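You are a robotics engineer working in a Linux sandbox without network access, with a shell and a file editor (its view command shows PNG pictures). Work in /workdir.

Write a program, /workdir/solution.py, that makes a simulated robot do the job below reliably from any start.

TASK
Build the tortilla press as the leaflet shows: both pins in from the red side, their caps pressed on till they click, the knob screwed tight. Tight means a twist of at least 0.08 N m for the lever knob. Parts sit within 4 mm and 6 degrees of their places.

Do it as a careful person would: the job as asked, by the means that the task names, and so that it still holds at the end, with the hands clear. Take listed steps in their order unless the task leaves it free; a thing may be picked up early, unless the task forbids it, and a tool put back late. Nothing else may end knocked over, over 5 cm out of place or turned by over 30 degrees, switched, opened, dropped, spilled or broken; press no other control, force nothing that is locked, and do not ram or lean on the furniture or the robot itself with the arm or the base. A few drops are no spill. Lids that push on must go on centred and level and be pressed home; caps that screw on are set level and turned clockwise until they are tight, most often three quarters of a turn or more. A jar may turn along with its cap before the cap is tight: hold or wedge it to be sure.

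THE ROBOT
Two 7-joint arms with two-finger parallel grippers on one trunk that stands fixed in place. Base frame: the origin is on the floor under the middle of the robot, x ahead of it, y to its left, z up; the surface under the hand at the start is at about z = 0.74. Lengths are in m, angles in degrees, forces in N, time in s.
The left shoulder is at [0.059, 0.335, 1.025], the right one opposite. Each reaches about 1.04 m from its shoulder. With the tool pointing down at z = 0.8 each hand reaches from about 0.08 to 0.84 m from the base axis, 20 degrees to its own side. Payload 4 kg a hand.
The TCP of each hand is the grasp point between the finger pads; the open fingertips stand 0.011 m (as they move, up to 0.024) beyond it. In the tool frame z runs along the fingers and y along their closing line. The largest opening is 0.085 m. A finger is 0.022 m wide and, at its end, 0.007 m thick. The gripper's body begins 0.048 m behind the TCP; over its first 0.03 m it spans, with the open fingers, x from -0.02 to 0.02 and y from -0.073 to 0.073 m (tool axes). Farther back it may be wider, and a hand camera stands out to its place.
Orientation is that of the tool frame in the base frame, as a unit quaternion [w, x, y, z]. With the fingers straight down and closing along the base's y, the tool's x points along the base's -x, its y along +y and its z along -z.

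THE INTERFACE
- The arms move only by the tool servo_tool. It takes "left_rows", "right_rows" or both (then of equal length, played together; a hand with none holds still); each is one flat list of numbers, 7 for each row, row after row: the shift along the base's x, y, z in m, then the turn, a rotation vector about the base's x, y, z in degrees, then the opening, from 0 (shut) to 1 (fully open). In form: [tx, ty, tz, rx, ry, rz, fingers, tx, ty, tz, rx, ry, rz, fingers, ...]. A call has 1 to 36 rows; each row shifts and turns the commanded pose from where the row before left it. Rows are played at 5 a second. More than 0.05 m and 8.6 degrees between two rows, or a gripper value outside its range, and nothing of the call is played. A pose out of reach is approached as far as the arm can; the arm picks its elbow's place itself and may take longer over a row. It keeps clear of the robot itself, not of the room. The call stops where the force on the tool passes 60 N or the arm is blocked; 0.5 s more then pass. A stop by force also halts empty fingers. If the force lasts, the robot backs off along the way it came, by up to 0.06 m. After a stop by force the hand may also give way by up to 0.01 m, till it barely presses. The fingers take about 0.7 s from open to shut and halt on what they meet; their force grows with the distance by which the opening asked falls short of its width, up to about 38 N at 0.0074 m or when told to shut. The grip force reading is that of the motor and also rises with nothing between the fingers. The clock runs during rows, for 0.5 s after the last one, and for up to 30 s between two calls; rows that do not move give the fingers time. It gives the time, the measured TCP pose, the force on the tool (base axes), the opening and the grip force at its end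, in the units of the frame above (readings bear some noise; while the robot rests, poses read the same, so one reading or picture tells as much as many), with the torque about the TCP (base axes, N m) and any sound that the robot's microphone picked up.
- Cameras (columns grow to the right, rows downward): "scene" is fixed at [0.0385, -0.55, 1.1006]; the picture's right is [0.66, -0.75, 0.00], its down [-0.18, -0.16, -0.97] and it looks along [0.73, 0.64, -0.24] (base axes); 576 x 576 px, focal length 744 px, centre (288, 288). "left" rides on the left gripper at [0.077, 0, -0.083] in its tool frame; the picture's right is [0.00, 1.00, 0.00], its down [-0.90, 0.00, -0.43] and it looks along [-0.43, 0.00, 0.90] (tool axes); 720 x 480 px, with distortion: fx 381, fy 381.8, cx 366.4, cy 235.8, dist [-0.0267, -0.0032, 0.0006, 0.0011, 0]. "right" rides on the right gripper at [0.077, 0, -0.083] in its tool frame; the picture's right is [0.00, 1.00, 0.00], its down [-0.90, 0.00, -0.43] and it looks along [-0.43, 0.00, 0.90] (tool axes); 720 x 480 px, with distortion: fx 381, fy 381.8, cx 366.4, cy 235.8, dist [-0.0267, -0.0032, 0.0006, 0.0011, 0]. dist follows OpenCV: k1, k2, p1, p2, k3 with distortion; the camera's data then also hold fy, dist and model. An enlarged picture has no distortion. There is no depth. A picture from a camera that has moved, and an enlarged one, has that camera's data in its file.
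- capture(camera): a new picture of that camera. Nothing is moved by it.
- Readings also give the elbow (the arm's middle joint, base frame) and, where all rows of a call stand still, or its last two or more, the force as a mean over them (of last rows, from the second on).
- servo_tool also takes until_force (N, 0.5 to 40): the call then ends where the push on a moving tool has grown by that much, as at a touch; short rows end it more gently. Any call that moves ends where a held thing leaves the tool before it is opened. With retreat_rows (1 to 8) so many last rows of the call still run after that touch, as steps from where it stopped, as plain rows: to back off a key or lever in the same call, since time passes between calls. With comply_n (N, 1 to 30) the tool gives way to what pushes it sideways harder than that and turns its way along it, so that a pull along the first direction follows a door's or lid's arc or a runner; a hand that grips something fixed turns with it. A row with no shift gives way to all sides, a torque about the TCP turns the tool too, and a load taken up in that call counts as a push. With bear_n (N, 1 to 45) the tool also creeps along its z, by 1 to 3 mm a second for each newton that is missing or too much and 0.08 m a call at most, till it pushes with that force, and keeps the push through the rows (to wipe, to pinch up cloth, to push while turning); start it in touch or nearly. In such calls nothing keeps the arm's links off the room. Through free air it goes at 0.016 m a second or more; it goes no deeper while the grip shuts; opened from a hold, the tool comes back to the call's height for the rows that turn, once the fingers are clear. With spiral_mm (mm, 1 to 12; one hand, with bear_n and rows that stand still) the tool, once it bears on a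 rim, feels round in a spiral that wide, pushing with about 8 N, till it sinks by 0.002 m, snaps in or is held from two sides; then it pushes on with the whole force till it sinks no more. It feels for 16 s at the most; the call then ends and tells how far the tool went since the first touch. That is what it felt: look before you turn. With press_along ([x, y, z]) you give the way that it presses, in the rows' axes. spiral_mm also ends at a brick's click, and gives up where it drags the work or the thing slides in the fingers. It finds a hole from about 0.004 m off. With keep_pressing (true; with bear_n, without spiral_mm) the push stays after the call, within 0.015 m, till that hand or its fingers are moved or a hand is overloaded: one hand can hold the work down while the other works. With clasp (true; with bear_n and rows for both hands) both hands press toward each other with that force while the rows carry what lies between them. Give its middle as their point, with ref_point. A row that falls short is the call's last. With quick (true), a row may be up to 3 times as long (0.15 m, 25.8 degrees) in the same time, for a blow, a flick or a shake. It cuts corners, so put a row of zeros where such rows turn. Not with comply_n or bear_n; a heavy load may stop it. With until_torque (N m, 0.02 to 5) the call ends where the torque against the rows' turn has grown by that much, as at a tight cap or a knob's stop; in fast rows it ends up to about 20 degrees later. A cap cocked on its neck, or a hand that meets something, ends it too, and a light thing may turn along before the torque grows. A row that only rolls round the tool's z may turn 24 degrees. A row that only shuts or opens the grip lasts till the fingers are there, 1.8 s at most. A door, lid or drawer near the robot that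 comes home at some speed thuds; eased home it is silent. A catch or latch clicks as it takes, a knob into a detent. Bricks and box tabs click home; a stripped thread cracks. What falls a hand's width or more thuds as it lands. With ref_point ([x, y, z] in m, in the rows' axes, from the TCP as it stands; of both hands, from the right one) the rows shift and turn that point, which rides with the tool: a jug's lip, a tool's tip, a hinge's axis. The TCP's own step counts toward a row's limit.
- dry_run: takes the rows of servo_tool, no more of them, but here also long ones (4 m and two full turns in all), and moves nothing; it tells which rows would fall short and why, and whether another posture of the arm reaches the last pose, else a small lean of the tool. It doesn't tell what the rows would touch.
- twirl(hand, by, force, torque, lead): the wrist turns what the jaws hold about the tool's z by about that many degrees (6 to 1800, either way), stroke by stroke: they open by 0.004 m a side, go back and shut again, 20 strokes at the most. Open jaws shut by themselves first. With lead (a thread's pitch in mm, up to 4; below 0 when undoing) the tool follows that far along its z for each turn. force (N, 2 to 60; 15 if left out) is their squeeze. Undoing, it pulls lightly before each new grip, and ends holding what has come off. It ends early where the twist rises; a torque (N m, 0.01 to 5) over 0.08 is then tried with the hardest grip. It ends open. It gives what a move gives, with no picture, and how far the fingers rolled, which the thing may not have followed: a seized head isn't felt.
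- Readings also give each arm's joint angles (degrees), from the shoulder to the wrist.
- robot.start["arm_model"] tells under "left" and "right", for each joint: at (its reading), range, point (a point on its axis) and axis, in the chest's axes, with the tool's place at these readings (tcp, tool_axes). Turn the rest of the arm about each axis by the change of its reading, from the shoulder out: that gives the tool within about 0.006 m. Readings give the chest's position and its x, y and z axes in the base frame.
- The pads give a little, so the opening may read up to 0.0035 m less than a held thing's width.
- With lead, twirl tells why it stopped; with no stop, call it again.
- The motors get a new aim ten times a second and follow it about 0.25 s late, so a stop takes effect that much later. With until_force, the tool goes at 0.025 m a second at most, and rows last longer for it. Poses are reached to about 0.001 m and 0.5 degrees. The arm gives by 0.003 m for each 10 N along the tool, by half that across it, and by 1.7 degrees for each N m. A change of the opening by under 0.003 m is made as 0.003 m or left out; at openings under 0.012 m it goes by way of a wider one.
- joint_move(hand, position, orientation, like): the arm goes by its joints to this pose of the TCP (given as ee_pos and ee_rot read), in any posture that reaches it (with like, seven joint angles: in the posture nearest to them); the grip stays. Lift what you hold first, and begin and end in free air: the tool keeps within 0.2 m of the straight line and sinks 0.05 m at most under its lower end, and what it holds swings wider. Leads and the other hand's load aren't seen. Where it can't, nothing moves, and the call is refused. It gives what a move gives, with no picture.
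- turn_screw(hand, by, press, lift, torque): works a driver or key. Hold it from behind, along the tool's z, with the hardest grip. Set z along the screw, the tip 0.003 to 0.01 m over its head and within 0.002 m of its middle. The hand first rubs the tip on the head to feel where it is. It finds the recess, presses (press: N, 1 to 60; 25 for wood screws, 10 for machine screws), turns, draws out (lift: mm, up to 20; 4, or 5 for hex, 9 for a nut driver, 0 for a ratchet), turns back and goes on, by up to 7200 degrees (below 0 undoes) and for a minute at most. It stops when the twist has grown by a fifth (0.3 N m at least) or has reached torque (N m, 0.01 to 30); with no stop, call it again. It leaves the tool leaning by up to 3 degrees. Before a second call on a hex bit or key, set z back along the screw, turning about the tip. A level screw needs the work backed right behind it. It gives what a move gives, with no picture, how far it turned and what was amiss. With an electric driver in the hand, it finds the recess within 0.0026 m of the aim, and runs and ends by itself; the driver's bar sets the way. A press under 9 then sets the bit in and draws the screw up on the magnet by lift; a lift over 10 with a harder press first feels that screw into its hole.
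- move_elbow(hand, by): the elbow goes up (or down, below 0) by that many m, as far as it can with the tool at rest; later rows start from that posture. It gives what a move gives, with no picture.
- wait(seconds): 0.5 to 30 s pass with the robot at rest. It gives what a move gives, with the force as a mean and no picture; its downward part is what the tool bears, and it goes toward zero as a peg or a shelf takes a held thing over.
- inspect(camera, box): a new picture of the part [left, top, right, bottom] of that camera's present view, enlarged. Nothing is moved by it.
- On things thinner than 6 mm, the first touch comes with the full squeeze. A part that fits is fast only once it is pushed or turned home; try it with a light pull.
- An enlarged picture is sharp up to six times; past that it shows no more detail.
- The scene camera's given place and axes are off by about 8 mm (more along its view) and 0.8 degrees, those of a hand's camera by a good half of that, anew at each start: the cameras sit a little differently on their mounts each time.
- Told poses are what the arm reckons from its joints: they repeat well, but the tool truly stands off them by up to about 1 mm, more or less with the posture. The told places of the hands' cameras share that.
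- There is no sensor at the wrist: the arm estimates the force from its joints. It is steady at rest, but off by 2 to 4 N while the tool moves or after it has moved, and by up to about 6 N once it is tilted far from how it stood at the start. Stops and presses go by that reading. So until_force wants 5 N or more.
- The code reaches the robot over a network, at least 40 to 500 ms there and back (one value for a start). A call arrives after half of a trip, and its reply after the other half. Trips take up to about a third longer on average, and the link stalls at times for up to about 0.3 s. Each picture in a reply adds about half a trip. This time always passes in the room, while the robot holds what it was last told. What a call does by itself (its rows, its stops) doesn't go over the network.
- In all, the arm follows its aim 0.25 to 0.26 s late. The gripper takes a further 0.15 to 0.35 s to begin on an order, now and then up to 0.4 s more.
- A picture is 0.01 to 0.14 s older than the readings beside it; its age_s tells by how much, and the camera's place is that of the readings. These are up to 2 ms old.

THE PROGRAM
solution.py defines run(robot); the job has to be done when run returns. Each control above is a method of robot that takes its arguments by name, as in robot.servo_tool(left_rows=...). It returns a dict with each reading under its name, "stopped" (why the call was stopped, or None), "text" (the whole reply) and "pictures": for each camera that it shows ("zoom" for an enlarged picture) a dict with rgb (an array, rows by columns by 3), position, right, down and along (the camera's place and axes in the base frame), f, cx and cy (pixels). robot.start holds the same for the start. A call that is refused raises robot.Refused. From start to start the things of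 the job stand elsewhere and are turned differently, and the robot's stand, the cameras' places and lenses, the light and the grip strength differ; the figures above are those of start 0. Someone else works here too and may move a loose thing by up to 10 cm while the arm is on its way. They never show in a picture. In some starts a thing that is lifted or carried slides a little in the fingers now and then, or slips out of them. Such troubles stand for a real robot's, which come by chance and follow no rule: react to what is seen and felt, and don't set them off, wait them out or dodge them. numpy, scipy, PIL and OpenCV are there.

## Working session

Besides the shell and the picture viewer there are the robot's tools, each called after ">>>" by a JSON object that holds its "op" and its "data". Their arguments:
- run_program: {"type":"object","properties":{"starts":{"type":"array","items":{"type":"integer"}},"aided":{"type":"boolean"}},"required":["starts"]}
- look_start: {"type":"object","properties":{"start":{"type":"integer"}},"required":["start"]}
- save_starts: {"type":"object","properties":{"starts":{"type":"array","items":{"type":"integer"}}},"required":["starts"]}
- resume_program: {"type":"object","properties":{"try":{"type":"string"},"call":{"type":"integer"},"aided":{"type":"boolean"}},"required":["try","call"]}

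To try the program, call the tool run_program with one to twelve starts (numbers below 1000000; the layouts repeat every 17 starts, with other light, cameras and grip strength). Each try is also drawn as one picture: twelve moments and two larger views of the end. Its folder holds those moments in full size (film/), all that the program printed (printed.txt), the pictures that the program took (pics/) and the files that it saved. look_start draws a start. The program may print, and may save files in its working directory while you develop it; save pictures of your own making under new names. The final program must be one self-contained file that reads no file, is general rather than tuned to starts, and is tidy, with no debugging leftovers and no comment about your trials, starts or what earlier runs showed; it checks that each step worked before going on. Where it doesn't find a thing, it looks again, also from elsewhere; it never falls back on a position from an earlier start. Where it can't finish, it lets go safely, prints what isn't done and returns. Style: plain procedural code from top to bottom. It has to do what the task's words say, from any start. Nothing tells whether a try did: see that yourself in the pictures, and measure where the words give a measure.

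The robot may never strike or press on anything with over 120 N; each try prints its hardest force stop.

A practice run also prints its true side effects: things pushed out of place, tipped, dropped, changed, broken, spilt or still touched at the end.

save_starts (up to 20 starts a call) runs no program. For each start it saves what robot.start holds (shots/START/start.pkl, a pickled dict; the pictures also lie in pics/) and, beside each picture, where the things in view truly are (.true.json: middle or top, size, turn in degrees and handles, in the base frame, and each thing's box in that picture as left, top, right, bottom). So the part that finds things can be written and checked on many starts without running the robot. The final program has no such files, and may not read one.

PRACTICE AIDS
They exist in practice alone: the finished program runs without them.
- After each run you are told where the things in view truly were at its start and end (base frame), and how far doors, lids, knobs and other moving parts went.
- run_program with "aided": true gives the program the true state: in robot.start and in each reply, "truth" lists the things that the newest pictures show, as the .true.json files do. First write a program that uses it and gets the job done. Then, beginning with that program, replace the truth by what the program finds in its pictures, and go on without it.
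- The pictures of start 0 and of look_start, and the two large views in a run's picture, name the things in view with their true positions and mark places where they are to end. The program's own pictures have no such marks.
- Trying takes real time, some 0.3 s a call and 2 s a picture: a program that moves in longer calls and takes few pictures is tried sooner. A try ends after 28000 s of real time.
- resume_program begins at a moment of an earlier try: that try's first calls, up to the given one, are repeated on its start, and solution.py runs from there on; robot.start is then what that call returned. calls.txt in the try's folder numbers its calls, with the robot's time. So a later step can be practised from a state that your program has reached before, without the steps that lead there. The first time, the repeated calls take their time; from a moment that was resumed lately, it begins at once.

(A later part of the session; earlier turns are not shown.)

```bash
cd /workdir && cat src/1_model.py src/3_motion.py
```

```text
"""Build the tortilla press as its leaflet shows.

Lengths are in mm and angles in degrees; a pose is a 4 x 4 matrix.  The hand cameras find every
part by matching its edges and paint.  While one hand sets a part the other watches, so that the
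part's seat in the fingers is measured against the press before it goes in.
"""
from functools import lru_cache

import cv2
import numpy as np
from scipy.spatial import ConvexHull
from scipy.spatial.transform import Rotation


class Trouble(Exception):
    """A step did not go as planned."""


class Dropped(Trouble):
    """A held part has left the fingers."""


# ---------------------------------------------------------------- poses

def shift(x=0.0, y=0.0, z=0.0):
    pose = np.eye(4)
    pose[:3, 3] = x, y, z
    return pose


def turn(x=0.0, y=0.0, z=0.0):
    pose = np.eye(4)
    pose[:3, :3] = Rotation.from_rotvec([x, y, z], degrees=True).as_matrix()
    return pose


def turn_of(pose):
    return Rotation.from_matrix(pose[:3, :3]).as_rotvec(degrees=True)


def placed(pose, position):
    pose = pose.copy()
    pose[:3, 3] = position
    return pose


def apply(pose, points):
    return np.asarray(points, float) @ pose[:3, :3].T + pose[:3, 3]


def difference(start, goal):
    return np.r_[goal[:3, 3] - start[:3, 3], turn_of(goal @ inv(start))]


def heading(pose):
    return np.degrees(np.arctan2(pose[1, 0], pose[0, 0]))


UP = np.array([0.0, 0.0, 1.0])
inv = np.linalg.inv
norm = np.linalg.norm


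# ---------------------------------------------------------------- shapes of the kit and the hand

def line(a, b):
    """Samples along an edge: rows of point and direction."""
    a, b = np.array(a, float), np.array(b, float)
    count = int(np.clip(norm(b - a) / 3, 4, 24))
    along = (np.arange(count)[:, None] + 0.7) / (count + 0.4)
    return np.c_[a + along * (b - a), np.tile((b - a) / norm(b - a), (count, 1))]


def oblong(x, y, z, half_x, half_y):
    corners = [(x + i * half_x, y + j * half_y, z) for i, j in ((-1, -1), (1, -1), (1, 1), (-1, 1))]
    return np.vstack([line(corners[i - 1], corners[i]) for i in range(4)])


def ring(centre, radius, axis=2, count=20):
    angle = np.linspace(0, 2 * np.pi, count, endpoint=False)[:, None]
    u, v = np.eye(3)[(axis + 1) % 3], np.eye(3)[(axis + 2) % 3]
    return np.c_[centre + radius * (np.cos(angle) * u + np.sin(angle) * v), np.cos(angle) * v - np.sin(angle) * u]


def block(xs, ys, zs):
    """The corners of a box."""
    return np.array([(x, y, z) for x in xs for y in ys for z in zs], float)


def block_edges(corners):
    """The edges of a box, drawn in a little for their rounding."""
    corners = corners - 0.15 * np.sign(corners - corners.mean(0))
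    return np.vstack([line(corners[i], corners[i | bit]) for i in range(8) for bit in (1, 2, 4) if not i & bit])


def lathe(profile):
    """The corners of a convex turned piece; the profile lists heights with their radii."""
    return np.vstack([ring((0, 0, z), radius, count=16)[:, :3] for z, radius in profile])


def shape(solids, edges, paint=(), profiles=()):
    """Convex solids for hiding and touching, edges and turned outlines for matching, spots of paint."""
    solids = list(solids) + [lathe(profile) for profile in profiles]
    return {
        'corners': solids,
        'planes': [np.unique(ConvexHull(corners).equations.round(5), axis=0) for corners in solids],
        'edges': np.vstack(edges) if edges else np.zeros((0, 6)),
        'profiles': profiles,
        'spots': np.vstack([points[:, :3] for _, points in paint]) if paint else np.zeros((0, 3)),
        'colours': np.array([colour for colour, points in paint for _ in points], int),
    }


RED, TEAL, YELLOW, DARK = range(4)
BORE = 4.45


def bore(x, y, z):
    """The two mouths of a hole that runs along x through a part 2 x thick: edges and dark spots."""
    return ([ring((side, y, z), BORE, 0) for side in (-x, x)],
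            [(DARK, ring((side, y, z), 1.5, 0, 4)) for side in (-x, x)])


def base_shape():
    """The origin is the middle of the top face; the red side faces -x."""
    body = block((-80, 80), (-125, 125), (-26, 0))
    mortises = [(x, y, half) for x in (-21, 21) for y, half in ((98, 9.25), (-98, 12.25))]
    edges = [line((x, -123, 0), (x, 123, 0)) for x in (-79, -71, 79.85)]
    edges += [line((-70, y, 0), (80, y, 0)) for y in (-124.85, 124.85)]
    edges += [oblong(x, y, 0, 6.15, half) for x, y, half in mortises]
    paint = [(RED, line((-75, -120, 0), (-75, 120, 0)))]
    paint += [(DARK, ring((x, y, 0), 3, count=4)) for x, y, _ in mortises]
    return shape([body], edges, paint)


def post_shape(height, hole, tenon):
    """The origin is the middle of the shoulder, with the tenon below it."""
    body = block((-9, 9), (-16, 16), (0, height))
    peg = block((-6, 6), (-tenon, tenon), (-16, 0))
    rims, spots = bore(9, 0, hole)
    flanks = [line((x, y, -14), (x, y, 0)) for x in (-5.85, 5.85) for y in (0.15 - tenon, tenon - 0.15)]
    return shape([body, peg], [block_edges(body)] + flanks + rims, spots)


def plate_shape():
    """The origin is the middle of the slab's underside; the rib's hole is towards +y."""
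    slab = block((-70, 70), (-75, 75), (0, 20))
    rib = block((-11, 11), (-65.5, 107.7), (20, 48))
    rims, spots = bore(11, 92.8, 34)
    flowers = [(RED if y == 0 else TEAL, ring((x, y, 20), 12 if y == 0 else 8, count=8))
               for x in (-41.3, 41.3) for y in (-41.7, 0, 41.7)]
    return shape([slab, rib], [block_edges(slab), block_edges(rib)] + rims, spots + flowers)


def lever_shape():
    """The origin is the middle of the underside; the hole is towards -y and the stud towards +y."""
    bar = block((-11, 11), (-130.4, 130.4), (0, 24))
    rims, spots = bore(11, -114.8, 12)
    stud = lathe([(24, 3), (36, 3)]) + (0, STUD, 0)
    return shape([bar, stud], [block_edges(bar), ring((0, STUD, 35.3), 2.7, count=10)] + rims, spots)


def pin_shape():
    """The origin is under the head; z runs to the tip."""
    paint = [(RED, ring((0, 0, z), 10, count=12)) for z in (-10, -4)] + [(RED, ring((0, 0, -14), 5, count=6))]
    edges = [ring((0, 0, -13.6), 9.5), ring((0, 0, -0.3), 9.7), ring((0, 0, 75), 1.7, count=8)]
    return shape([], edges, paint, [[(-14, 8.6), (-12.6, 10), (-1, 10), (0, 9)], [(0, 3.7), (70, 3.7), (75, 1.8)]])


def cap_shape():
    """The origin is the middle of the mouth; z runs to the closed end."""
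    paint = [(TEAL, ring((0, 0, z), radius, count=10)) for z, radius in ((0, 7.5), (4, 10), (13, 10), (18, 4))]
    edges = [ring((0, 0, 0), 9.3), ring((0, 0, 0), 4.6, count=12), ring((0, 0, 16), 9.95), ring((0, 0, 18), 8)]
    return shape([], edges, paint, [[(0, 9.3), (0.8, 10), (16, 10), (18, 8)]])


def knob_shape():
    """The origin is the middle of the foot."""
    head = [(12, 8), (17, 14), (21.5, 16), (27, 16), (32, 12.5), (35, 7), (36, 0.5)]
    paint = [(YELLOW, ring((0, 0, z), radius, count=10)) for z, radius in ((4, 10), (24, 16), (32, 12.5), (35, 7))]
    return shape([], [ring((0, 0, 0), 10)], paint, [[(0, 10), (8, 10), (12, 8)], head])


def holder_shape():
    """The origin is the middle of the underside."""
    tray = block((-122, 122), (-80, 80), (0, 4))
    stand = block((27.5, 117.5), (-55, 75), (4, 18))
    cradles = [block((x, x + 5), (y - 8, y + 8), (4, 23)) for x in (-97, -49) for y in (59, 4)]
    cradles += [block((x - 2, x + 20), (-72, -50), (4, 12)) for x in (-104.8, -39.5)]
    return shape([tray, stand] + cradles, [oblong(0, 0, 4, 122, 80), block_edges(stand)])


def board_shape():
    """The board under the kit, with the leaflet behind it; the origin lies under the base's middle."""
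    board = block((-162, 100), (-360, 360), (-40, 0))
    table = block((-400, 400), (-700, 700), (-60, -8))
    leaflet = np.vstack([block((125, 260), (-260, 260), (-8,)), block((200, 260), (-260, 260), (260,))])
    return shape([board, table, leaflet], [])


def fingertip(width):
    """How far the fingertips stand beyond the TCP at this opening."""
    return min(24.0, np.sqrt(57.15 ** 2 - (width / 2 - 5.1) ** 2) - 32)


@lru_cache(maxsize=None)
def hand_shape(width):
    """The hand in its tool frame; the camera is the last solid."""
    tip, inner = fingertip(width), width / 2
    solids = []
    for side in (-1, 1):
        mirror = np.array([1, side, 1])
        solids.append(block((-11, 11), (inner, inner + 7.5), (tip - 38, tip)) * mirror)
        solids.append(np.vstack([block((-11, 11), (inner + 5, inner + 12), (tip - 18,)),
                                 block((-14, 14), (inner + 3, inner + 21), (tip - 40,)),
                                 block((-14, 14), (inner + 4, inner + 32), (tip - 62,))]) * mirror)
        solids.append(np.vstack([block((-19, 19), (inner + 2, inner + 30), (tip - 50,)),
                                 block((-19, 19), (5, max(66, inner + 31)), (-88,))]) * mirror)
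    solids.append(np.vstack([block((-22, 22), (-30, 30), (-55,)), lathe([(-85, 42), (-140, 44)])]))
    solids.append(lathe([(-140, 48), (-330, 48)]))
    solids.append(block((-72, -30), (-18, 18), (-130, -80)))
    solids.append(block((40, 100), (-20, 20), (-125, -76)))
    return shape(solids, [])


BOARD = 748     # the height of the board's top
STUD = 114.5    # from the lever's middle to its stud
SHAPES = {
    'board': board_shape(), 'base': base_shape(), 'holder': holder_shape(), 'plate': plate_shape(), 'lever': lever_shape(),
    'knob': knob_shape(), 'short post': post_shape(47, 34, 9), 'tall post': post_shape(76, 60, 12),
    'pin': pin_shape(), 'cap': cap_shape(),
}
ALONG_X = turn(y=90)

# The seats of the holder, and the places of the parts on the base.
SEATS = {
    'short post 1': shift(45, 50, 22), 'short post 2': shift(100, 50, 22),
    'tall post 1': shift(45, -30, 22), 'tall post 2': shift(100, -30, 22),
    'pin 1': shift(-100, 59, 22) @ ALONG_X, 'pin 2': shift(-100, 4, 22) @ ALONG_X,
    'cap 1': shift(-104.8, -61, 20) @ ALONG_X, 'cap 2': shift(-39.5, -61, 20) @ ALONG_X,
}
PLACES = {
    'short post 1': shift(21, 98, 0), 'short post 2': shift(-21, 98, 0),
    'tall post 1': shift(21, -98, 0), 'tall post 2': shift(-21, -98, 0),
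    'plate': shift(0, 5.2, 0), 'lever': shift(0, 16.8, 48), 'knob': shift(0, 16.8 + STUD, 72),
    'pin 1': shift(-30, 98, 34) @ ALONG_X, 'pin 2': shift(-30, -98, 60) @ ALONG_X,
    'cap 1': shift(31, 98, 34) @ ALONG_X, 'cap 2': shift(31, -98, 60) @ ALONG_X,
}


def kind(name):
    return name.rstrip(' 12')


# ---------------------------------------------------------------- what is known of the scene

HANDS = ('left', 'right')
parts = {}       # name -> (what it rides on: None, a hand or another part; its pose on that)
readings = {}    # the robot's newest readings
openings = {}    # hand -> the opening last asked of it
cameras = {}     # hand -> its camera's lens and told place on the tool
mounts = {}      # hand -> how its camera truly sits, against that told place


def tool(hand):
    w, x, y, z = readings[hand + '_ee_rot']
    pose = shift(*np.array(readings[hand + '_ee_pos']) * 1000)
    pose[:3, :3] = Rotation.from_quat([x, y, z, w]).as_matrix()
    return pose


def width(hand):
    return readings[hand + '_grip_width'] * 1000


def where(name):
    if name is None:
        return np.eye(4)
    if name in HANDS:
        return tool(name)
    parent, pose = parts[name]
    return where(parent) @ pose


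def put(name, pose, parent=None):
    parts[name] = (parent, inv(where(parent)) @ pose)


def move_to(name, pose):
    put(name, pose, parts[name][0])


def family(name):
    """A part with all that rides on it."""
    return [name] + [member for child in parts if parts[child][0] == name for member in family(child)]




# ---------------------------------------------------------------- moving

def aim(tilt, azimuth=0.0, roll=0.0):
    """The tool with its camera on the upper side, tilted from straight down towards the azimuth."""
    return turn(z=azimuth) @ turn(x=roll) @ turn(y=-tilt) @ turn(x=180)


def raised(pose, by):
    return shift(z=by) @ pose


def other_hand(hand):
    return HANDS[1 - HANDS.index(hand)]


def load(hand):
    """The part that this hand holds, or None."""
    return next((name for name in parts if parts[name][0] == hand), None)


def force(hand):
    return np.array(readings[hand + '_contact_force'], float)


def heed(reply):
    """Take in a reply's readings, and notice a part that has left the fingers."""
    readings.update({key: value for key, value in reply.items() if key != 'pictures'})
    for hand in HANDS:
        name = load(hand)
        if name and openings[hand] == 0 and width(hand) < 6:
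            put(name, where(name))
            raise Dropped(f'the {name} slipped out of the {hand} hand')
    return reply


def play(robot, steps, rest=0, **options):
    """Play each hand's steps (shift and turn), then so many rows at rest; the last call's reply."""
    count = max(len(rows) for rows in steps.values()) + rest
    for first in range(0, count, 36):
        for hand, rows in steps.items():
            rows = (list(rows) + [np.zeros(6)] * count)[first:min(first + 36, count)]
            options[hand + '_rows'] = [float(value) for row in rows
                                       for value in (*row[:3] / 1000, *row[3:], openings[hand] / 85)]
        reply = heed(robot.servo_tool(**options))
        if reply['stopped']:
            break
    return reply


def steps_along(hand, route, stride=40.0):
    """Steps from where the hand is through these poses, with a halt at each corner."""
    steps = []
    for start, goal in zip([tool(hand)] + route, route):
        leg = difference(start, goal)
        count = int(np.ceil(max(norm(leg[:3]) / stride, norm(leg[3:]) / 8)))
        if count:
            steps += [leg / count] * count + [np.zeros(6)]
    return steps[:-1] or [np.zeros(6)]


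def go(robot, hand, goal, stride=40.0, rest=0, **options):
    return play(robot, {hand: steps_along(hand, [goal], stride)}, rest, **options)


def miss(hand, goal):
    """How far the hand is from a pose, with a degree counting as a millimetre."""
    return norm(difference(tool(hand), goal))


def open_to(robot, hand, opening):
    openings[hand] = min(opening, 85)
    play(robot, {hand: [np.zeros(6)]})


def in_reach(hand, pose, limit=715):
    return norm(apply(pose, (0, 0, -310)) - SHOULDERS[hand]) < limit


def bodies(members):
    """Shapes at poses, as one table of planes and one of corners, with where each solid starts in them."""
    planes = [solid for pose, form in members for solid in solids_of(pose, form, 0)]
    corners = [apply(pose, solid) for pose, form in members for solid in form['corners']]
    return [(np.vstack(group), np.cumsum([0] + [len(solid) for solid in group[:-1]])) for group in (planes, corners)]


def gap(one, other):
    """The least distance between two sets of bodies, or a little less; below zero where they overlap."""
    tables = []
    for ((planes, plane_starts), _), (_, (corners, corner_starts)) in ((one, other), (other, one)):
        heights = np.minimum.reduceat(planes[:, :3] @ corners.T + planes[:, 3:], corner_starts, axis=1)
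        tables.append(np.maximum.reduceat(heights, plane_starts, axis=0))
    return np.maximum(tables[0], tables[1].T).min()


def hand_bodies(hand, pose, opening=None):
    """The hand at a pose, with what it holds."""
    name = load(hand)
    held = [(pose @ parts[name][1], SHAPES[kind(name)])] if name else []
    return bodies([(pose, hand_shape(round(width(hand) if opening is None else opening)))] + held)


def standing(without=()):
    """The bodies of all that stands on the table."""
    return bodies([(where(name), SHAPES[kind(name)]) for name in parts
                   if parts[name][0] not in HANDS and name not in without])


def between(start, goal):
    leg = difference(start, goal)
    shares = np.linspace(0, 1, int(max(norm(leg[:3]) / 12, norm(leg[3:]) / 4)) + 2)
    return [placed(turn(*leg[3:] * share) @ start, start[:3, 3] + leg[:3] * share) for share in shares]


def swing(robot, hand, pose):
    """Go to a pose in free air by the joints, ending with the elbow up and the wrist unwound."""
    x, y, z, w = Rotation.from_matrix(pose[:3, :3]).as_quat().tolist()
    try:
        return heed(robot.joint_move(hand=hand, position=(pose[:3, 3] / 1000).tolist(), orientation=[w, x, y, z], like=EASY))
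    except robot.Refused:
        return go(robot, hand, pose)


def travel(robot, hand, goal, unwind=False):
    """Go to a pose over whatever stands between; the other hand makes way where it must."""
    start, other, things = tool(hand), other_hand(hand), standing()
    unwind = unwind or (not load(hand) and norm(difference(start, goal)[3:]) > 12)
    for height in np.arange(max(start[2, 3], goal[2, 3]), 1200, 10):
        route = [raised(start, height - start[2, 3]), raised(goal, height - goal[2, 3]), goal]
        if all(gap(hand_bodies(hand, pose), things) > (60 if unwind else 14) for pose in between(*route[:2])):
            break
    neighbour = hand_bodies(other, tool(other))
    crowded = any(gap(hand_bodies(hand, pose), neighbour) < 15 for pose in between(*route[:2]) + [goal])
    if crowded and not load(other) and goal is not PARKED[hand]:
        park(robot, other)
    if unwind:
        check(go(robot, hand, route[0], stride=45))
        check(swing(robot, hand, route[1]))
        route = [goal]
    check(play(robot, {hand: steps_along(hand, route, 30 if load(hand) else 45)}, rest=1))


def check(reply):
    if reply['stopped']:
        raise Trouble(f'a hand was stopped on its way ({reply["stopped"]})')


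def park(robot, hand):
    if miss(hand, PARKED[hand]) > 20:
        travel(robot, hand, PARKED[hand])


def arrive(robot, hand, goal):
    """Travel to a pose that has to be reached, if need be in another posture and with more room."""
    travel(robot, hand, goal)
    if miss(hand, goal) > 5:
        if not load(other_hand(hand)):
            park(robot, other_hand(hand))
        travel(robot, hand, goal, unwind=True)
    if miss(hand, goal) > 5:
        raise Trouble(f'the {hand} hand cannot reach its place')


EASY = [0, 45, 0, 85, 0, 10, 0]     # joint angles with the elbow up and the wrist in the middle of its range
SIDES = {'left': 1, 'right': -1}
SHOULDERS = {hand: np.array([60, 335 * side, 1025]) for hand, side in SIDES.items()}
PARKED = {hand: shift(420, 500 * side, 1000) @ aim(30) for hand, side in SIDES.items()}


# ---------------------------------------------------------------- looking

def outlook(hand, pose):
    """The camera of a hand whose tool stands at this pose, in the form of a picture's."""
    return {**cameras[hand], 'told': pose @ cameras[hand]['told']}


def look(robot, hand, points=None):
    """A new picture by this hand's camera, enlarged round the points where that gains something."""
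    if points is not None:
        view = outlook(hand, tool(hand))
        size = np.array(view['size'])
        pixels = np.clip(project(view, points)[0], 0, size)
        share = max(0.2, ((np.ptp(pixels, axis=0) + 16) / size).max())
        if share < 0.8:
            corner = np.clip((pixels.min(axis=0) + pixels.max(axis=0) - size * share) / 2, 0, size * (1 - share))
            box = [int(value) for value in (*corner, *(corner + size * share))]
            return prepare(heed(robot.inspect(camera=hand, box=box))['pictures']['zoom'], hand)
    return prepare(heed(robot.capture(camera=hand))['pictures'][hand], hand)


def facing(hand, point, tilt, azimuth, distance):
    """The tool pose from which the camera has a point just above the middle of its picture."""
    pose = aim(tilt, azimuth)
    return placed(pose, point - apply(pose, apply(cameras[hand]['told'], (0, -0.12 * distance, distance))))


def viewpoints(hand, point, azimuths, keep_clear=()):
    """Free tool poses on the hand's own side from which its camera sees a point, the best first."""
    other, things = other_hand(hand), standing()
    neighbours = [hand_bodies(other, pose, max(width(other), 50)) for pose in (tool(other), *keep_clear)]
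    for azimuth in azimuths:
        for distance, tilt in ((250, 74), (290, 74), (330, 74), (290, 60), (350, 60)):
            pose = facing(hand, point, tilt, -SIDES[hand] * azimuth, distance)
            body = hand_bodies(hand, pose, 85)
            if in_reach(hand, pose) and gap(body, things) > 15 and all(gap(body, near) > 25 for near in neighbours):
                yield pose
                break
```

```bash
cd /workdir && cat src/5_steps.py; cat dev.py; cat devlib.py; cat build.sh; cat ed.py; cat v.py
```

```text
# ---------------------------------------------------------------- the steps

# For each kind of part: the hand that sets it, the tool's pose on it and its width between the pads.
GRIPS = {
    'short post': ('right', shift(z=33) @ aim(38) @ shift(z=-12), 32),
    'tall post': ('right', shift(z=62) @ aim(25) @ shift(z=-12), 32),
    'plate': ('left', shift(0, 7, 50) @ aim(12, -90), 22),
    'lever': ('left', shift(0, 4, 31) @ aim(12, -90), 22),
    'pin': ('right', inv(ALONG_X) @ shift(-21.8, 0, 17.3) @ aim(25), 20),
    'cap': ('right', inv(ALONG_X) @ shift(10.6, 0, 20.8) @ aim(20), 20),
    'knob': ('left', shift(z=36) @ aim(0, -45), 32),
}
# For each kind: the way it comes from, in the base's axes, and how far out it first meets the press.
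WAYS = {'short post': (UP, 16), 'tall post': (UP, 16), 'plate': (UP, 27), 'lever': (UP, 28), 'knob': (UP, 12),
        'pin': ((-1, 0, 0), 75), 'cap': ((1, 0, 0), 14)}
# From which sides the other hand watches, the best first.
WATCH = {'short post': (60, 40, 80), 'tall post': (60, 40, 80), 'plate': (55, 35, 75), 'lever': (45, 25, 65),
         'pin': (60, 75, 45), 'cap': (80, 70, 90), 'knob': (50, 30, 70)}


def feel(robot, hand, goal, limit=7):
    """Go gently to a pose until something is in the way; how far it still is."""
    left = norm(difference(tool(hand), goal)[:3])
    for _ in range(4):
        before, stopped = left, go(robot, hand, goal, stride=5, until_force=limit)['stopped']
        left = norm(difference(tool(hand), goal)[:3])
        if not stopped or before - left < 1.5:
            break
    return left


def take(robot, name):
    """Pick a part up, looking at it on the way down and again before the fingers close."""
    hand, grip, size = GRIPS[kind(name)]
    for _ in range(5):
        openings[hand] = size + 20
        arrive(robot, hand, raised(where(name) @ grip, 50))
        if not still_there([look(robot, hand, corners_of(name, margin=25))], name):
            find_again(robot, hand, name)
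            continue
        go(robot, hand, raised(where(name) @ grip, 38))
        blocked = feel(robot, hand, where(name) @ grip) > 3
        if blocked or not still_there([look(robot, hand)], name) or miss(hand, where(name) @ grip) > 5:
            continue
        if miss(hand, where(name) @ grip) > 1.5:
            go(robot, hand, where(name) @ grip)
        open_to(robot, hand, 0)
        if -2.5 < width(hand) - size < 1.2:
            put(name, tool(hand) @ inv(grip), hand)
            go(robot, hand, raised(tool(hand), 24), stride=8)
            return
        open_to(robot, hand, size + 20)
    raise Trouble(f'the {name} cannot be gripped')


def goal_for(name, out=0.0):
    """The tool pose that has a held part this far out of its place; the plate keeps off the short posts."""
    offset = np.array(WAYS[kind(name)][0], float) * out + (0, -5 if name == 'plate' and out > 5 else 0, 0)
    roll = turn(z=25 if name == 'cap 1' else 0)
    return where('base') @ shift(*offset) @ PLACES[name] @ roll @ inv(parts[name][1])


def first_halt(name):
    return WAYS[kind(name)][1] + (60 if name == 'plate' else 20)


def region(name):
    """The stretch of the press where a part goes in."""
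    place = where('base') @ PLACES[name]
    return np.vstack([corners_of(name, place, 22), corners_of(name, margin=8)])


def watch(robot, name, skip=0):
    """Send the free hand to where it sees a part go in."""
    hand = GRIPS[kind(name)][0]
    observer = other_hand(hand)
    keep_clear = [goal_for(name, out) for out in (first_halt(name), 0)] if load(hand) else []
    poses = list(viewpoints(observer, region(name).mean(axis=0), WATCH[kind(name)], keep_clear))
    if not poses:
        raise Trouble(f'there is no place from which to watch the {name}')
    openings[observer] = 85
    if miss(observer, poses[skip % len(poses)]) > 12:
        travel(robot, observer, poses[skip % len(poses)])


def measure(robot, name, whole=False):
    """Measure a held part against the press, with both cameras and from another side if need be."""
    hand = parts[name][0]
    observer = other_hand(hand)
    for attempt in range(4):
        if attempt:
            watch(robot, name, attempt)
        shots = [look(robot, observer, region(name))]
        if (whole or attempt) and not measure_base([look(robot, observer)]):
            continue
        if measure_base(shots) and measure_held(shots + [look(robot, hand, corners_of(name, margin=15))], name):
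            return
    raise Trouble(f'the {name} is not seen against the press')


def line_up(robot, name):
    """Bring a held part just before its place, measuring it at two halts on the way."""
    hand, mouth = parts[name][0], WAYS[kind(name)][1]
    arrive(robot, hand, goal_for(name, first_halt(name)))
    watch(robot, name)
    measure(robot, name, whole=True)
    for _ in range(3):
        go(robot, hand, goal_for(name, first_halt(name) - 4), stride=10)
        go(robot, hand, goal_for(name, mouth + 10), stride=10, rest=1)
        measure(robot, name)
        if miss(hand, goal_for(name, mouth + 10)) < 3:
            break
    for out in (6, 2.5):
        go(robot, hand, goal_for(name, mouth + out))


def set_down(robot, name):
    """Lower a post, the plate or the lever into its place; whether it got there."""
    hand = parts[name][0]
    return all(feel(robot, hand, goal_for(name, out)) < 3 for out in ((8, 4, -1) if name == 'plate' else (-1,)))


def push_pin(robot, name):
    """Push a pin through in stages, watching that the press stays put; whether it got there."""
    hand = parts[name][0]
    for out in (62, 45, 22, 1.5):
        base = where('base')
        if feel(robot, hand, goal_for(name, out)) > 2:
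            return False
        measure_base([look(robot, other_hand(hand), region(name))])
        if norm(difference(base @ PLACES[name], where('base') @ PLACES[name])[:3]) > 2:
            return False
    return True


def press_cap(robot, name):
    """Back the pin's head with the left fingertips and press the cap on; whether it clicked."""
    pin = name.replace('cap', 'pin')
    axis = where('base')[:3, 0]
    backing = where('base') @ PLACES[pin] @ inv(ALONG_X) @ shift(-14) @ aim(68) @ shift(-9, 0, -24)
    openings['left'] = 0
    arrive(robot, 'left', shift(*-14 * axis) @ backing)
    feel(robot, 'left', shift(*-1.0 * axis) @ backing)
    lines = {hand: tool(hand) for hand in HANDS}
    rest = {hand: force(hand) for hand in HANDS}
    asked = {hand: np.zeros(6) for hand in HANDS}
    clicked = False
    for _ in range(45):
        steps = {hand: difference(tool(hand), lines[hand]) for hand in HANDS}
        steps['right'][:3] -= axis * (axis @ steps['right'][:3] + 2)
        reply = play(robot, {hand: [steps[hand]] for hand in HANDS})
        for hand in HANDS:
            asked[hand] += steps[hand]
        clicked = 'snap' in reply['text'] or 'click' in reply['text']
        if clicked or reply['stopped'] or axis @ (force('right') - rest['right']) > 36:
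            break
        if axis @ difference(goal_for(name), tool('right'))[:3] < -6:
            break
    strain = {hand: asked[hand] - difference(lines[hand], tool(hand)) for hand in HANDS}
    if not reply['stopped']:
        play(robot, {hand: [-strain[hand] / 6] * 6 for hand in HANDS})
    go(robot, 'left', shift(*-25 * axis) @ tool('left'))
    return clicked


def screw_knob(robot, name):
    """Set the knob on the stud and turn it tight; whether the twist rose."""
    hand = parts[name][0]
    feel(robot, hand, goal_for(name), limit=6)
    put(name, where(name), 'base')
    for _ in range(4):
        reply = heed(robot.twirl(hand=hand, by=720, force=20, torque=0.15, lead=1))
        if reply['stopped']:
            return True
    return False


def let_go(robot, name):
    hand, _, size = GRIPS[kind(name)]
    put(name, where(name), 'base')
    open_to(robot, hand, size + 16)
    go(robot, hand, raised(tool(hand) @ shift(z=-12), 35), stride=15)


def in_place(robot, name):
    """Whether a part that was let go sits in its place."""
    hand = GRIPS[kind(name)][0]
    for attempt in range(3):
        if attempt:
            watch(robot, name, attempt)
        shots = [look(robot, eye, region(name)) for eye in (other_hand(hand), hand) if openings[eye]]
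        if measure_base(shots) and still_there(shots, name, 1.5, 1.5):
            return apart(name, where(name), where('base') @ PLACES[name]) < 3
    return False


def mount(robot, name):
    """Take a part, set it in its place and see that it sits there."""
    insert = {'pin': push_pin, 'cap': press_cap, 'knob': screw_knob}.get(kind(name), set_down)
    take(robot, name)
    hand = parts[name][0]
    for _ in range(3):
        line_up(robot, name)
        if insert(robot, name):
            break
        go(robot, hand, goal_for(name, first_halt(name)), stride=8)
    else:
        raise Trouble(f'the {name} does not go in')
    let_go(robot, name)
    if not in_place(robot, name):
        raise Trouble(f'the {name} is not in its place')


ORDER = ('short post 1', 'short post 2', 'tall post 1', 'tall post 2', 'plate', 'pin 1', 'cap 1',
         'lever', 'pin 2', 'cap 2', 'knob')


def run(robot):
    survey(robot)
    for name in ORDER:
        mount(robot, name)
    for hand in HANDS:
        park(robot, hand)


# ======== development wrapper
import pickle as _pk, time as _tm
_logf = open('dev.txt', 'w')
def dlog(*a): print(*a, file=_logf, flush=True)
class Rec:
    def __init__(s, robot):
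        s.r = robot; s.start = robot.start; s.Refused = robot.Refused; s.f = open('log.pkl', 'wb'); s.n = 0
        s.dump('start', {}, robot.start)
    def dump(s, m, kw, rep):
        r = dict(rep); r['pictures'] = {k: {**p, 'rgb': cv2.imencode('.jpg', p['rgb'], [1, 97, cv2.IMWRITE_JPEG_SAMPLING_FACTOR, cv2.IMWRITE_JPEG_SAMPLING_FACTOR_444])[1]} for k, p in rep.get('pictures', {}).items()}
        _pk.dump((m, kw, r, dict(parts), dict(mounts), dict(openings), s.n, dict(cameras)), s.f); s.f.flush()
    def __getattr__(s, m):
        def call(**kw):
            try: rep = getattr(s.r, m)(**kw)
            except s.Refused as e: dlog('  REFUSED', m, str(e)[:200]); raise
            s.n += 1; s.dump(m, kw, rep)
            ex = [l for l in rep['text'].split('\n') if not l.startswith(('left_', 'right_', 'clock', 'chest', 'left joints', 'right joints'))]
            if m in ('servo_tool', 'twirl', 'joint_move'):
                hs = [h for h in HANDS if h + '_rows' in kw or kw.get('hand') == h]
                dlog(f'  [{s.n}] {rep["clock"]:.0f}s', *[f'{h[0]} {np.round(np.array(rep[h+"_ee_pos"])*1000,1).tolist()} F{rep[h+"_contact_force"]} w{rep[h+"_grip_width"]*1000:.1f}' + (f' q{np.round(rep[h+"_joint angles"]).astype(int).tolist()}' if m == 'joint_move' or len(kw.get(h + '_rows', ())) > 70 else '') for h in hs], *[e[:150] for e in ex])
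            else: dlog(f'  [{s.n}] {m} {kw.get("camera","")}')
            return rep
        return call
def pp(T): return np.round(T[:3,3],1).tolist()+np.round(turn_of(T),1).tolist()
def _wrap(fn, show):
    f = globals()[fn]
    def g(*a, **k):
        r = f(*a, **k); show(r, *a, **k); return r
    globals()[fn] = g
def _rel(n):
    p, T = parts[n]
    if p in HANDS: return 'inhand', pp(GRIPS[kind(n)][1] @ T)
    if p == 'base': return 'off', pp(inv(PLACES[n]) @ T)
    return 'at', pp(where(n))
_wrap('settle', lambda r, shots, n, *a, **k: dlog('    settle', n, round(r, 2), *_rel(n)))
_wrap('feel', lambda r, *a, **k: dlog('    feel left', round(r, 1)))
_mount = mount
def mount(robot, name):
    dlog('== mount', name, 'after call', robot.n); _mount(robot, name)
_run = run
def run(robot):
    robot = Rec(robot)
    try:
        if 'RESUME' in globals(): resumed(robot)
        else: _run(robot)
    except Exception:
        import traceback; dlog(traceback.format_exc()); print(traceback.format_exc()[-120:])
def restore(robot, d, n):
    L = []
    with open(f'/workdir/runs/{d}/log.pkl', 'rb') as f:
        while True:
            try: L.append(_pk.load(f))
            except EOFError: break
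    e = [e for e in L if e[6] == n + 1][0]
    parts.update(e[3]); mounts.update(e[4]); openings.update([e for e in L if e[6] == n][0][5]); cameras.update(e[7]); robot.n = n
    for x in L:
        if x[6] <= n: readings.update({k: v for k, v in x[2].items() if k != 'pictures'})
    heed(robot.wait(seconds=0.5))
import pickle,glob,time,json,sys
for _f in sorted(glob.glob('/workdir/src/[0-9]_*.py')): exec(compile(open(_f).read(),_f,'exec'))
from mont import mont
_prepare=prepare
def prepare(pic,hand):
    s=_prepare(pic,hand); s['rgb']=undist(pic); return s
def undist(p):
    if p.get('dist') is None: return p['rgb']
    K=np.array([[p['f'],0,p['cx']-.5],[0,p['fy'],p['cy']-.5],[0,0,1]]); return cv2.undistort(p['rgb'],K,np.array(p['dist'],float))
def rlog(run):
    d=glob.glob(f'/workdir/runs/{run}*')[0]; out=[]
    with open(d+'/log.pkl','rb') as f:
        while True:
            try: out.append(pickle.load(f))
            except EOFError: break
    R={}
    for e in out:
        R.update({k:v for k,v in e[2].items() if k.startswith(('left_','right_','clock'))}); e[2].update(R)
    return out
def dec(p): return {**p,'rgb':cv2.imdecode(p['rgb'],1)}
def shot_of(e,cam=None):
    m,kw,r=e[:3]; readings.update({k:v for k,v in r.items() if k!='pictures'}); cam=cam or kw['camera']
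    return prepare(dec(r['pictures']['zoom' if m=='inspect' else cam]),cam)
def state(e):
    parts.clear(); parts.update(e[3]); mounts.update(e[4]); openings.update(e[5]); cameras.update(e[7]); readings.update({k:v for k,v in e[2].items() if k!='pictures'})
def init_cams(L):
    for hand in HANDS:
        s=shot_of(L[0],hand); mounts[hand]=np.eye(4)
        cameras[hand]={'hand':hand,'lens':s['lens'],'size':s['size'],'jitter':np.eye(4),'told':inv(tool(hand))@s['told']}
def draw(s,names=None,hands=False):
    im=s['rgb']; im=np.clip(255*(im/np.percentile(im,99.5))**.8,0,255).astype(np.uint8)
    sol=screens(s,{n:where(n) for n in parts})
    for n in names or parts:
        P,D,sp,c=samples(s,n,where(n),sol)
        for u in project(s,P)[0]:
            if abs(u).max()<3000: cv2.circle(im,(int(round(u[0])),int(round(u[1]))),1,(0,0,255),-1)
    if hands:
        for h,(T,f) in s['hands'].items():
            for c in f['corners']:
                u,z=project(s,apply(T,c))
                if z.min()>10: cv2.polylines(im,[cv2.convexHull(u.astype(np.int32))],True,(0,255,0),1)
    return im
def pp(T): return np.round(T[:3,3],1).tolist()+np.round(turn_of(T),1).tolist()
def nominal(x=710,y=70,a=0):
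    parts.clear(); B=shift(x,y,774)@turn(z=a); put('base',B); put('holder',B@shift(-30,-250,-26))
    for n,T in SEATS.items(): parts[n]=('holder',T)
    put('plate',B@shift(15,240,-26)); put('lever',B@shift(-120,211.7,-26)); put('knob',B@shift(-130,-115,-26))
def crop(s,point,half=40,z=6,names=None):
    u=project(s,np.array(point,float))[0].astype(int); o=np.maximum(u-half,0)
    im=s['rgb'][o[1]:o[1]+2*half,o[0]:o[0]+2*half]
    if min(im.shape[:2])<5: return np.zeros((2*half*z,2*half*z,3),np.uint8)
    im=np.clip(255*(im/max(np.percentile(im,99.5),1))**.8,0,255).astype(np.uint8)
    im=cv2.resize(im,None,fx=z,fy=z,interpolation=cv2.INTER_CUBIC); sol=screens(s,{n:where(n) for n in parts})
    for n in names or parts:
        for q in (project(s,samples(s,n,where(n),sol)[0])[0]-o+.5)*z:
            if abs(q).max()<5000: cv2.circle(im,(int(q[0]),int(q[1])),2,(0,0,255),-1)
    return im
cd /workdir; cat src/[0-9]_*.py > solution.py; for f in "$@"; do cat $f >> solution.py; done; python -m py_compile solution.py
def sub(f,*pairs):
    f='/workdir/'+f; s=open(f).read()
    for a,b in pairs:
        assert a in s,(f,a)
        s=s.replace(a,b)
    open(f,'w').write(s)
def cut(f,a,b,new):
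    f='/workdir/'+f; s=open(f).read(); i=s.index(a); j=s.index(b,i) if b else len(s); open(f,'w').write(s[:i]+new+s[j:])
"""v.py run n1 n2 ... : pictures at these calls with the model as it stood after being processed"""
from devlib import *
L=rlog(sys.argv[1]); by={e[6]:i for i,e in enumerate(L)}; ims=[]
for n in sys.argv[2:]:
    i=by[int(n)]; j=i+1
    while j<len(L)-1 and L[j][0] in('capture','inspect'): j+=1
    state(L[min(j,len(L)-1)]); s=shot_of(L[i]); ims.append(draw(s))
mont(ims,'pics/m0.png',cols=2,w=720,gain=False,labels=sys.argv[2:])
```

```bash
cd /workdir && cat src/4_finding.py; awk '/== mount tall post 1/{f=1} f' runs/014_start2/dev.txt | cut -c1-170 | head -90
```

```text
# ---------------------------------------------------------------- finding and measuring

SURE = 0.62                             # the agreement from which a part counts as seen
FLAT = [5, 5, 0.4, 0.1, 0.1, 3]         # how far a part that stands on the board may be off


def leeway(name, normal, off_plane, tilt):
    """How far a part may be off that slides and turns freely only in the plane with this normal."""
    share = (normal @ where(name)[:3, :3]) ** 2
    return np.r_[3 + (off_plane - 3) * share, tilt + (4 - tilt) * share]


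def corners_of(name, pose=None, margin=0):
    """The corners of a box round a part."""
    points = apply(where(name) if pose is None else pose, np.vstack(SHAPES[kind(name)]['corners']))
    return block(*zip(points.min(axis=0) - margin, points.max(axis=0) + margin))


def middle_of(name):
    return corners_of(name).mean(axis=0)


def levelled(name):
    """The pose of the base or the holder, set square on the board."""
    return shift(*where(name)[:2, 3], BOARD + (26 if name == 'base' else 0)) @ turn(z=heading(where(name)))


def turned(pose, angles):
    """A pose turned about the upright through its origin by each of these angles."""
    return [placed(turn(z=angle) @ pose, pose[:3, 3]) for angle in angles]


def wake(robot):
    """Note the cameras, and turn both hands so that their cameras are on the far side."""
    heed(robot.start)
    for hand in HANDS:
        openings[hand], mounts[hand] = 85, np.eye(4)
        shot = prepare(robot.start['pictures'][hand], hand)
        cameras[hand] = {key: shot[key] for key in ('hand', 'lens', 'size', 'jitter')}
        cameras[hand]['told'] = inv(tool(hand)) @ shot['told']
    play(robot, {hand: steps_along(hand, [shift(480, 300 * side, 1030) @ aim(0, -80 * side)])
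                 for hand, side in SIDES.items()})


def overviews(robot):
    """Pairs of pictures of the whole table top, each pair from another place."""
    for x, y, tilt in ((680, 190, 25), (640, 250, 45), (740, 160, 25)):
        play(robot, {hand: steps_along(hand, [facing(hand, (x, 30 + y * side, BOARD), tilt, 0, 340)])
                     for hand, side in SIDES.items()}, rest=1)
        yield [look(robot, hand) for hand in HANDS]


def calibrate(robot, shots):
    """Measure how the cameras sit on the hands, from pictures of the base from several sides."""
    base, shots = where('base'), list(shots)
    for hand in HANDS:
        park(robot, other_hand(hand))
        for tilt, azimuth in ((70, 0), (74, 70), (45, 90)):
            travel(robot, hand, facing(hand, base[:3, 3], tilt, -SIDES[hand] * azimuth, 300))
            shots.append(look(robot, hand))
    good = []
    for shot in shots:
        candidates = search([shot], 'base', turned(base, (-2, -1, 0, 1, 2)), 27, 3)
        if settle([shot], 'base', candidates, [6, 6, 6, 0.7, 0.7, 1.5]) > 0.5:
            shot['jitter'] = inv(camera(shot)) @ base @ inv(where('base')) @ camera(shot)
            good.append(shot)
    put('base', base)
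    put('base', levelled('base'))
    if any(sum(shot['hand'] == hand for shot in good) < 3 for hand in HANDS):
        raise Trouble('the base is not seen well enough to check the cameras')
    fit(good, {'base': [8, 8, 0.5, 0.05, 0.05, 2]}, calibrate=True)


def survey(robot):
    """Find the base, check the cameras on it, and find the rest of the kit round it."""
    wake(robot)
    put('base', shift(700, 0, BOARD + 26))
    poses = tiled(turned(where('base'), range(-21, 22, 3)), 120, 240)
    for shots in overviews(robot):
        candidates = search(shots, 'base', poses, 60, 5)
        if any(settle([shot], 'base', candidates, [5, 5, 5, 0.3, 0.3, 3]) > SURE for shot in shots):
            break
    else:
        raise Trouble('the base is not found')
    put('board', levelled('base') @ shift(z=-26))
    calibrate(robot, shots)
    put('board', levelled('base') @ shift(z=-26))
    fresh = overviews(robot)
    for name in ('holder', 'plate', 'lever', 'knob'):
        put(name, where('board'))
        parts.update({seated: ('holder', seat) for seated, seat in SEATS.items() if name == 'holder'})
        poses = tiled(turned(where('board'), (0,) if name == 'knob' else (-6, -3, 0, 3, 6)), 120, 360)
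        while settle(shots, name, search(shots, name, poses, 60, 4, keep=8), FLAT) < SURE:
            shots = next(fresh, None)
            if shots is None:
                raise Trouble(f'the {name} is not found')


def still_there(shots, name, off_plane=0.4, tilt=0.3):
    """Measure a resting part afresh near where it was; whether it is there."""
    before, carrier = dict(parts), parts[name][0]
    if carrier:
        settle(shots, carrier, [levelled(carrier)], FLAT)
    candidates = [where(name)] + search(shots, name, turned(where(name), (-4, 0, 4)), 10, 1.5, keep=2)
    if settle(shots, name, candidates, leeway(name, UP, off_plane, tilt)) > SURE:
        return True
    parts.update(before)
    return False


def find_again(robot, hand, name):
    """Look for a part that is no longer where it was, from above and then from other sides."""
    name = 'holder' if parts[name][0] == 'holder' else name
    last = where(name)
    poses = tiled(turned(last, (0,) if name == 'knob' else range(-45, 46, 3)), 120, 120)
    for tilt, azimuth in ((30, 0), (55, 40), (60, 0)):
        travel(robot, hand, facing(hand, middle_of(name), tilt, -SIDES[hand] * azimuth, 330))
        shots = [look(robot, hand)]
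        if settle(shots, name, search(shots, name, poses, 60, 4, keep=10), FLAT) > SURE:
            return
        move_to(name, last)
    raise Trouble(f'the {name} is not found again')


def measure_base(shots):
    """Measure where the base stands now; whether it is seen."""
    last = levelled('base')
    if settle(shots, 'base', [last], FLAT) > SURE:
        return True
    if settle(shots, 'base', search(shots, 'base', turned(last, range(-12, 13, 2)), 40, 3), FLAT) > SURE:
        return True
    move_to('base', last)
    return False


def measure_held(shots, name):
    """Measure how a part sits in the fingers, where it can only slide and turn between the pads."""
    hand, seat = parts[name]
    pose = tool(hand)
    pads = pose @ shift(z=12)
    poses = [pads @ turn(y=angle) @ inv(pads) @ where(name) for angle in range(-24, 25, 4)]
    candidates = [where(name)] + search(shots, name, poses, 12, 1.5, axes=pose[:3, [0, 2]].T, keep=3)
    if settle(shots, name, candidates, leeway(name, pose[:3, 1], 0.7, 0.8)) > SURE:
        return True
    parts[name] = (hand, seat)
    return False
== mount tall post 1 after call 83
  [84] 167s r [674.4, 169.3, 933.0] F[1.1, -0.2, 2.1] w52.7
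  [85] 170s r [719.5, -209.9, 932.7] F[1.0, -0.9, 1.7] w52.7 q[17, 38, 7, 79, 1, 38, -12]
  [86] 171s r [720.2, -210.7, 892.7] F[0.8, -0.4, 1.6] w52.7
  [87] inspect right
    settle holder 0.98 at [680.0, -180.5, 748.4, -0.0, 0.0, -0.2]
    settle tall post 1 1.0 at [725.1, -210.6, 770.5, -0.2, -0.2, 0.2]
  [88] 173s r [719.9, -210.3, 881.7] F[1.2, -2.2, 1.5] w52.7
  [89] 175s r [719.8, -210.2, 842.6] F[0.8, -1.6, 1.2] w52.7
    feel left 0.8
  [90] capture right
    settle holder 0.97 at [680.0, -180.6, 748.3, -0.0, 0.1, 0.0]
    settle tall post 1 1.0 at [725.3, -210.6, 770.4, -0.0, -0.2, 0.5]
  [91] 177s r [719.9, -210.2, 843.3] F[0.7, -1.4, 1.5] w31.9
  [92] 179s r [719.8, -210.0, 866.7] F[0.8, -2.1, 1.7] w31.9
  [93] 182s r [726.5, -26.0, 883.6] F[0.4, -2.0, 0.4] w31.9 q[36, 51, 14, 63, 2, 44, -30]
  [94] 185s l [656.1, 104.0, 869.8] F[3.7, 0.5, 0.2] w85.3
  [95] inspect left
  [96] capture left
    settle base 0.99 at [709.6, 72.1, 774.0, -0.0, -0.0, 0.0]
    settle base 0.98 at [709.7, 72.0, 774.0, 0.0, -0.0, 0.0]
  [97] inspect right
    settle tall post 1 0.95 inhand [0.3, 0.1, -0.8, -0.2, 0.1, -0.9]
  [98] 187s r [724.9, -26.8, 880.1] F[1.4, -0.3, 1.9] w31.9
  [99] 188s r [725.3, -26.8, 873.1] F[2.0, -0.6, 2.0] w31.9
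  [100] inspect left
    settle base 0.99 at [709.7, 72.0, 774.1, -0.0, -0.0, -0.0]
  [101] inspect right
    settle tall post 1 0.96 inhand [0.4, 0.2, -0.5, -0.3, 0.1, -1.4]
  [102] 191s r [725.5, -26.7, 869.9] F[0.7, -1.7, 2.2] w31.9
  [103] 192s r [724.9, -25.9, 865.1] F[-0.4, -0.5, 2.1] w31.9
  [104] 193s r [725.0, -26.2, 863.0] F[0.9, -1.1, 1.2] w31.9 stopped in row 4 (right hand): the force on the tool changed by as much as was asked; the commanded pose now 
  [105] 195s r [725.3, -26.0, 863.0] F[1.5, -2.3, 1.5] w31.9 stopped in row 3 (right hand): the force on the tool changed by as much as was asked; the commanded pose now 
    feel left 16.6
  [106] 196s r [724.5, -26.9, 883.6] F[1.8, -1.5, 1.9] w31.9
  [107] 198s r [724.9, -26.5, 883.3] F[1.5, -1.6, 1.6] w31.9
  [108] inspect left
  [109] capture left
    settle base 0.99 at [709.6, 72.0, 774.0, 0.0, -0.0, 0.0]
    settle base 0.98 at [709.6, 72.0, 774.0, -0.0, -0.0, 0.0]
  [110] inspect right
    settle tall post 1 0.97 inhand [0.1, 0.1, -0.6, -0.1, 0.1, -1.1]
  [111] 201s r [724.9, -26.4, 879.8] F[0.4, -0.8, 2.1] w31.9
  [112] 202s r [725.3, -26.2, 873.6] F[0.9, -0.9, 0.5] w31.9
  [113] inspect left
    settle base 1.0 at [709.6, 72.1, 774.1, -0.0, -0.0, -0.0]
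  [114] inspect right
    settle tall post 1 0.96 inhand [0.1, -0.1, -1.3, -0.1, 0.3, -1.3]
  [115] 204s r [725.4, -26.7, 869.6] F[1.3, -1.5, 1.3] w31.9
  [116] 205s r [724.8, -25.6, 866.7] F[1.5, -1.6, 1.0] w31.9
  [117] 207s r [725.4, -25.7, 863.1] F[1.5, -0.9, 2.6] w31.9 stopped in row 4 (right hand): the force on the tool changed by as much as was asked; the commanded pose now 
  [118] 208s r [725.5, -25.7, 863.1] F[1.5, -1.6, 2.6] w31.9 stopped in row 3 (right hand): the force on the tool changed by as much as was asked; the commanded pose now 
    feel left 15.9
  [119] 209s r [724.4, -26.6, 884.0] F[1.6, -1.4, 0.2] w31.9
  [120] 211s r [725.0, -25.5, 883.5] F[1.8, -1.6, 0.2] w31.9
  [121] inspect left
  [122] capture left
    settle base 0.99 at [709.6, 72.1, 774.0, 0.0, -0.0, 0.0]
    settle base 0.99 at [709.6, 72.1, 774.0, -0.0, -0.0, 0.0]
  [123] inspect right
    settle tall post 1 0.97 inhand [0.3, -0.0, -0.6, -0.2, 0.2, -1.3]
  [124] 214s r [725.0, -26.2, 880.5] F[0.2, -0.9, 0.7] w31.9
  [125] 215s r [724.8, -26.5, 873.5] F[0.6, -0.9, 1.7] w31.9
  [126] inspect left
    settle base 0.99 at [709.7, 72.1, 774.1, -0.0, -0.0, -0.0]
  [127] inspect right
    settle tall post 1 0.96 inhand [0.2, -0.1, -0.6, -0.3, 0.2, -1.1]
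  [128] 218s r [725.6, -25.6, 868.8] F[-0.1, -1.0, 2.1] w31.9
  [129] 219s r [724.5, -27.2, 866.0] F[1.2, -0.3, 3.2] w31.9
  [130] 220s r [725.5, -26.0, 863.0] F[1.1, -1.2, 2.1] w31.9 stopped in row 4 (right hand): the force on the tool changed by as much as was asked; the commanded pose now 
  [131] 222s r [725.2, -27.3, 862.4] F[0.9, -1.9, 2.1] w31.9 stopped in row 3 (right hand): the force on the tool changed by as much as was asked; the commanded pose now 
    feel left 16.0
  [132] 223s r [725.1, -25.3, 884.0] F[1.1, -0.8, 1.5] w31.9
Traceback (most recent call last):
  File "solution.py", line 1238, in run
    else: _run(robot)
          ~~~~^^^^^^^
  File "solution.py", line 1189, in run
    mount(robot, name)
    ~~~~~^^^^^^^^^^^^^
  File "solution.py", line 1232, in mount
    dlog('== mount', name, 'after call', robot.n); _mount(robot, name)
                                                   ~~~~~~^^^^^^^^^^^^^
  File "solution.py", line 1176, in mount
    raise Trouble(f'the {name} does not go in')
<run_path>.Trouble: the tall post 1 does not go in
```

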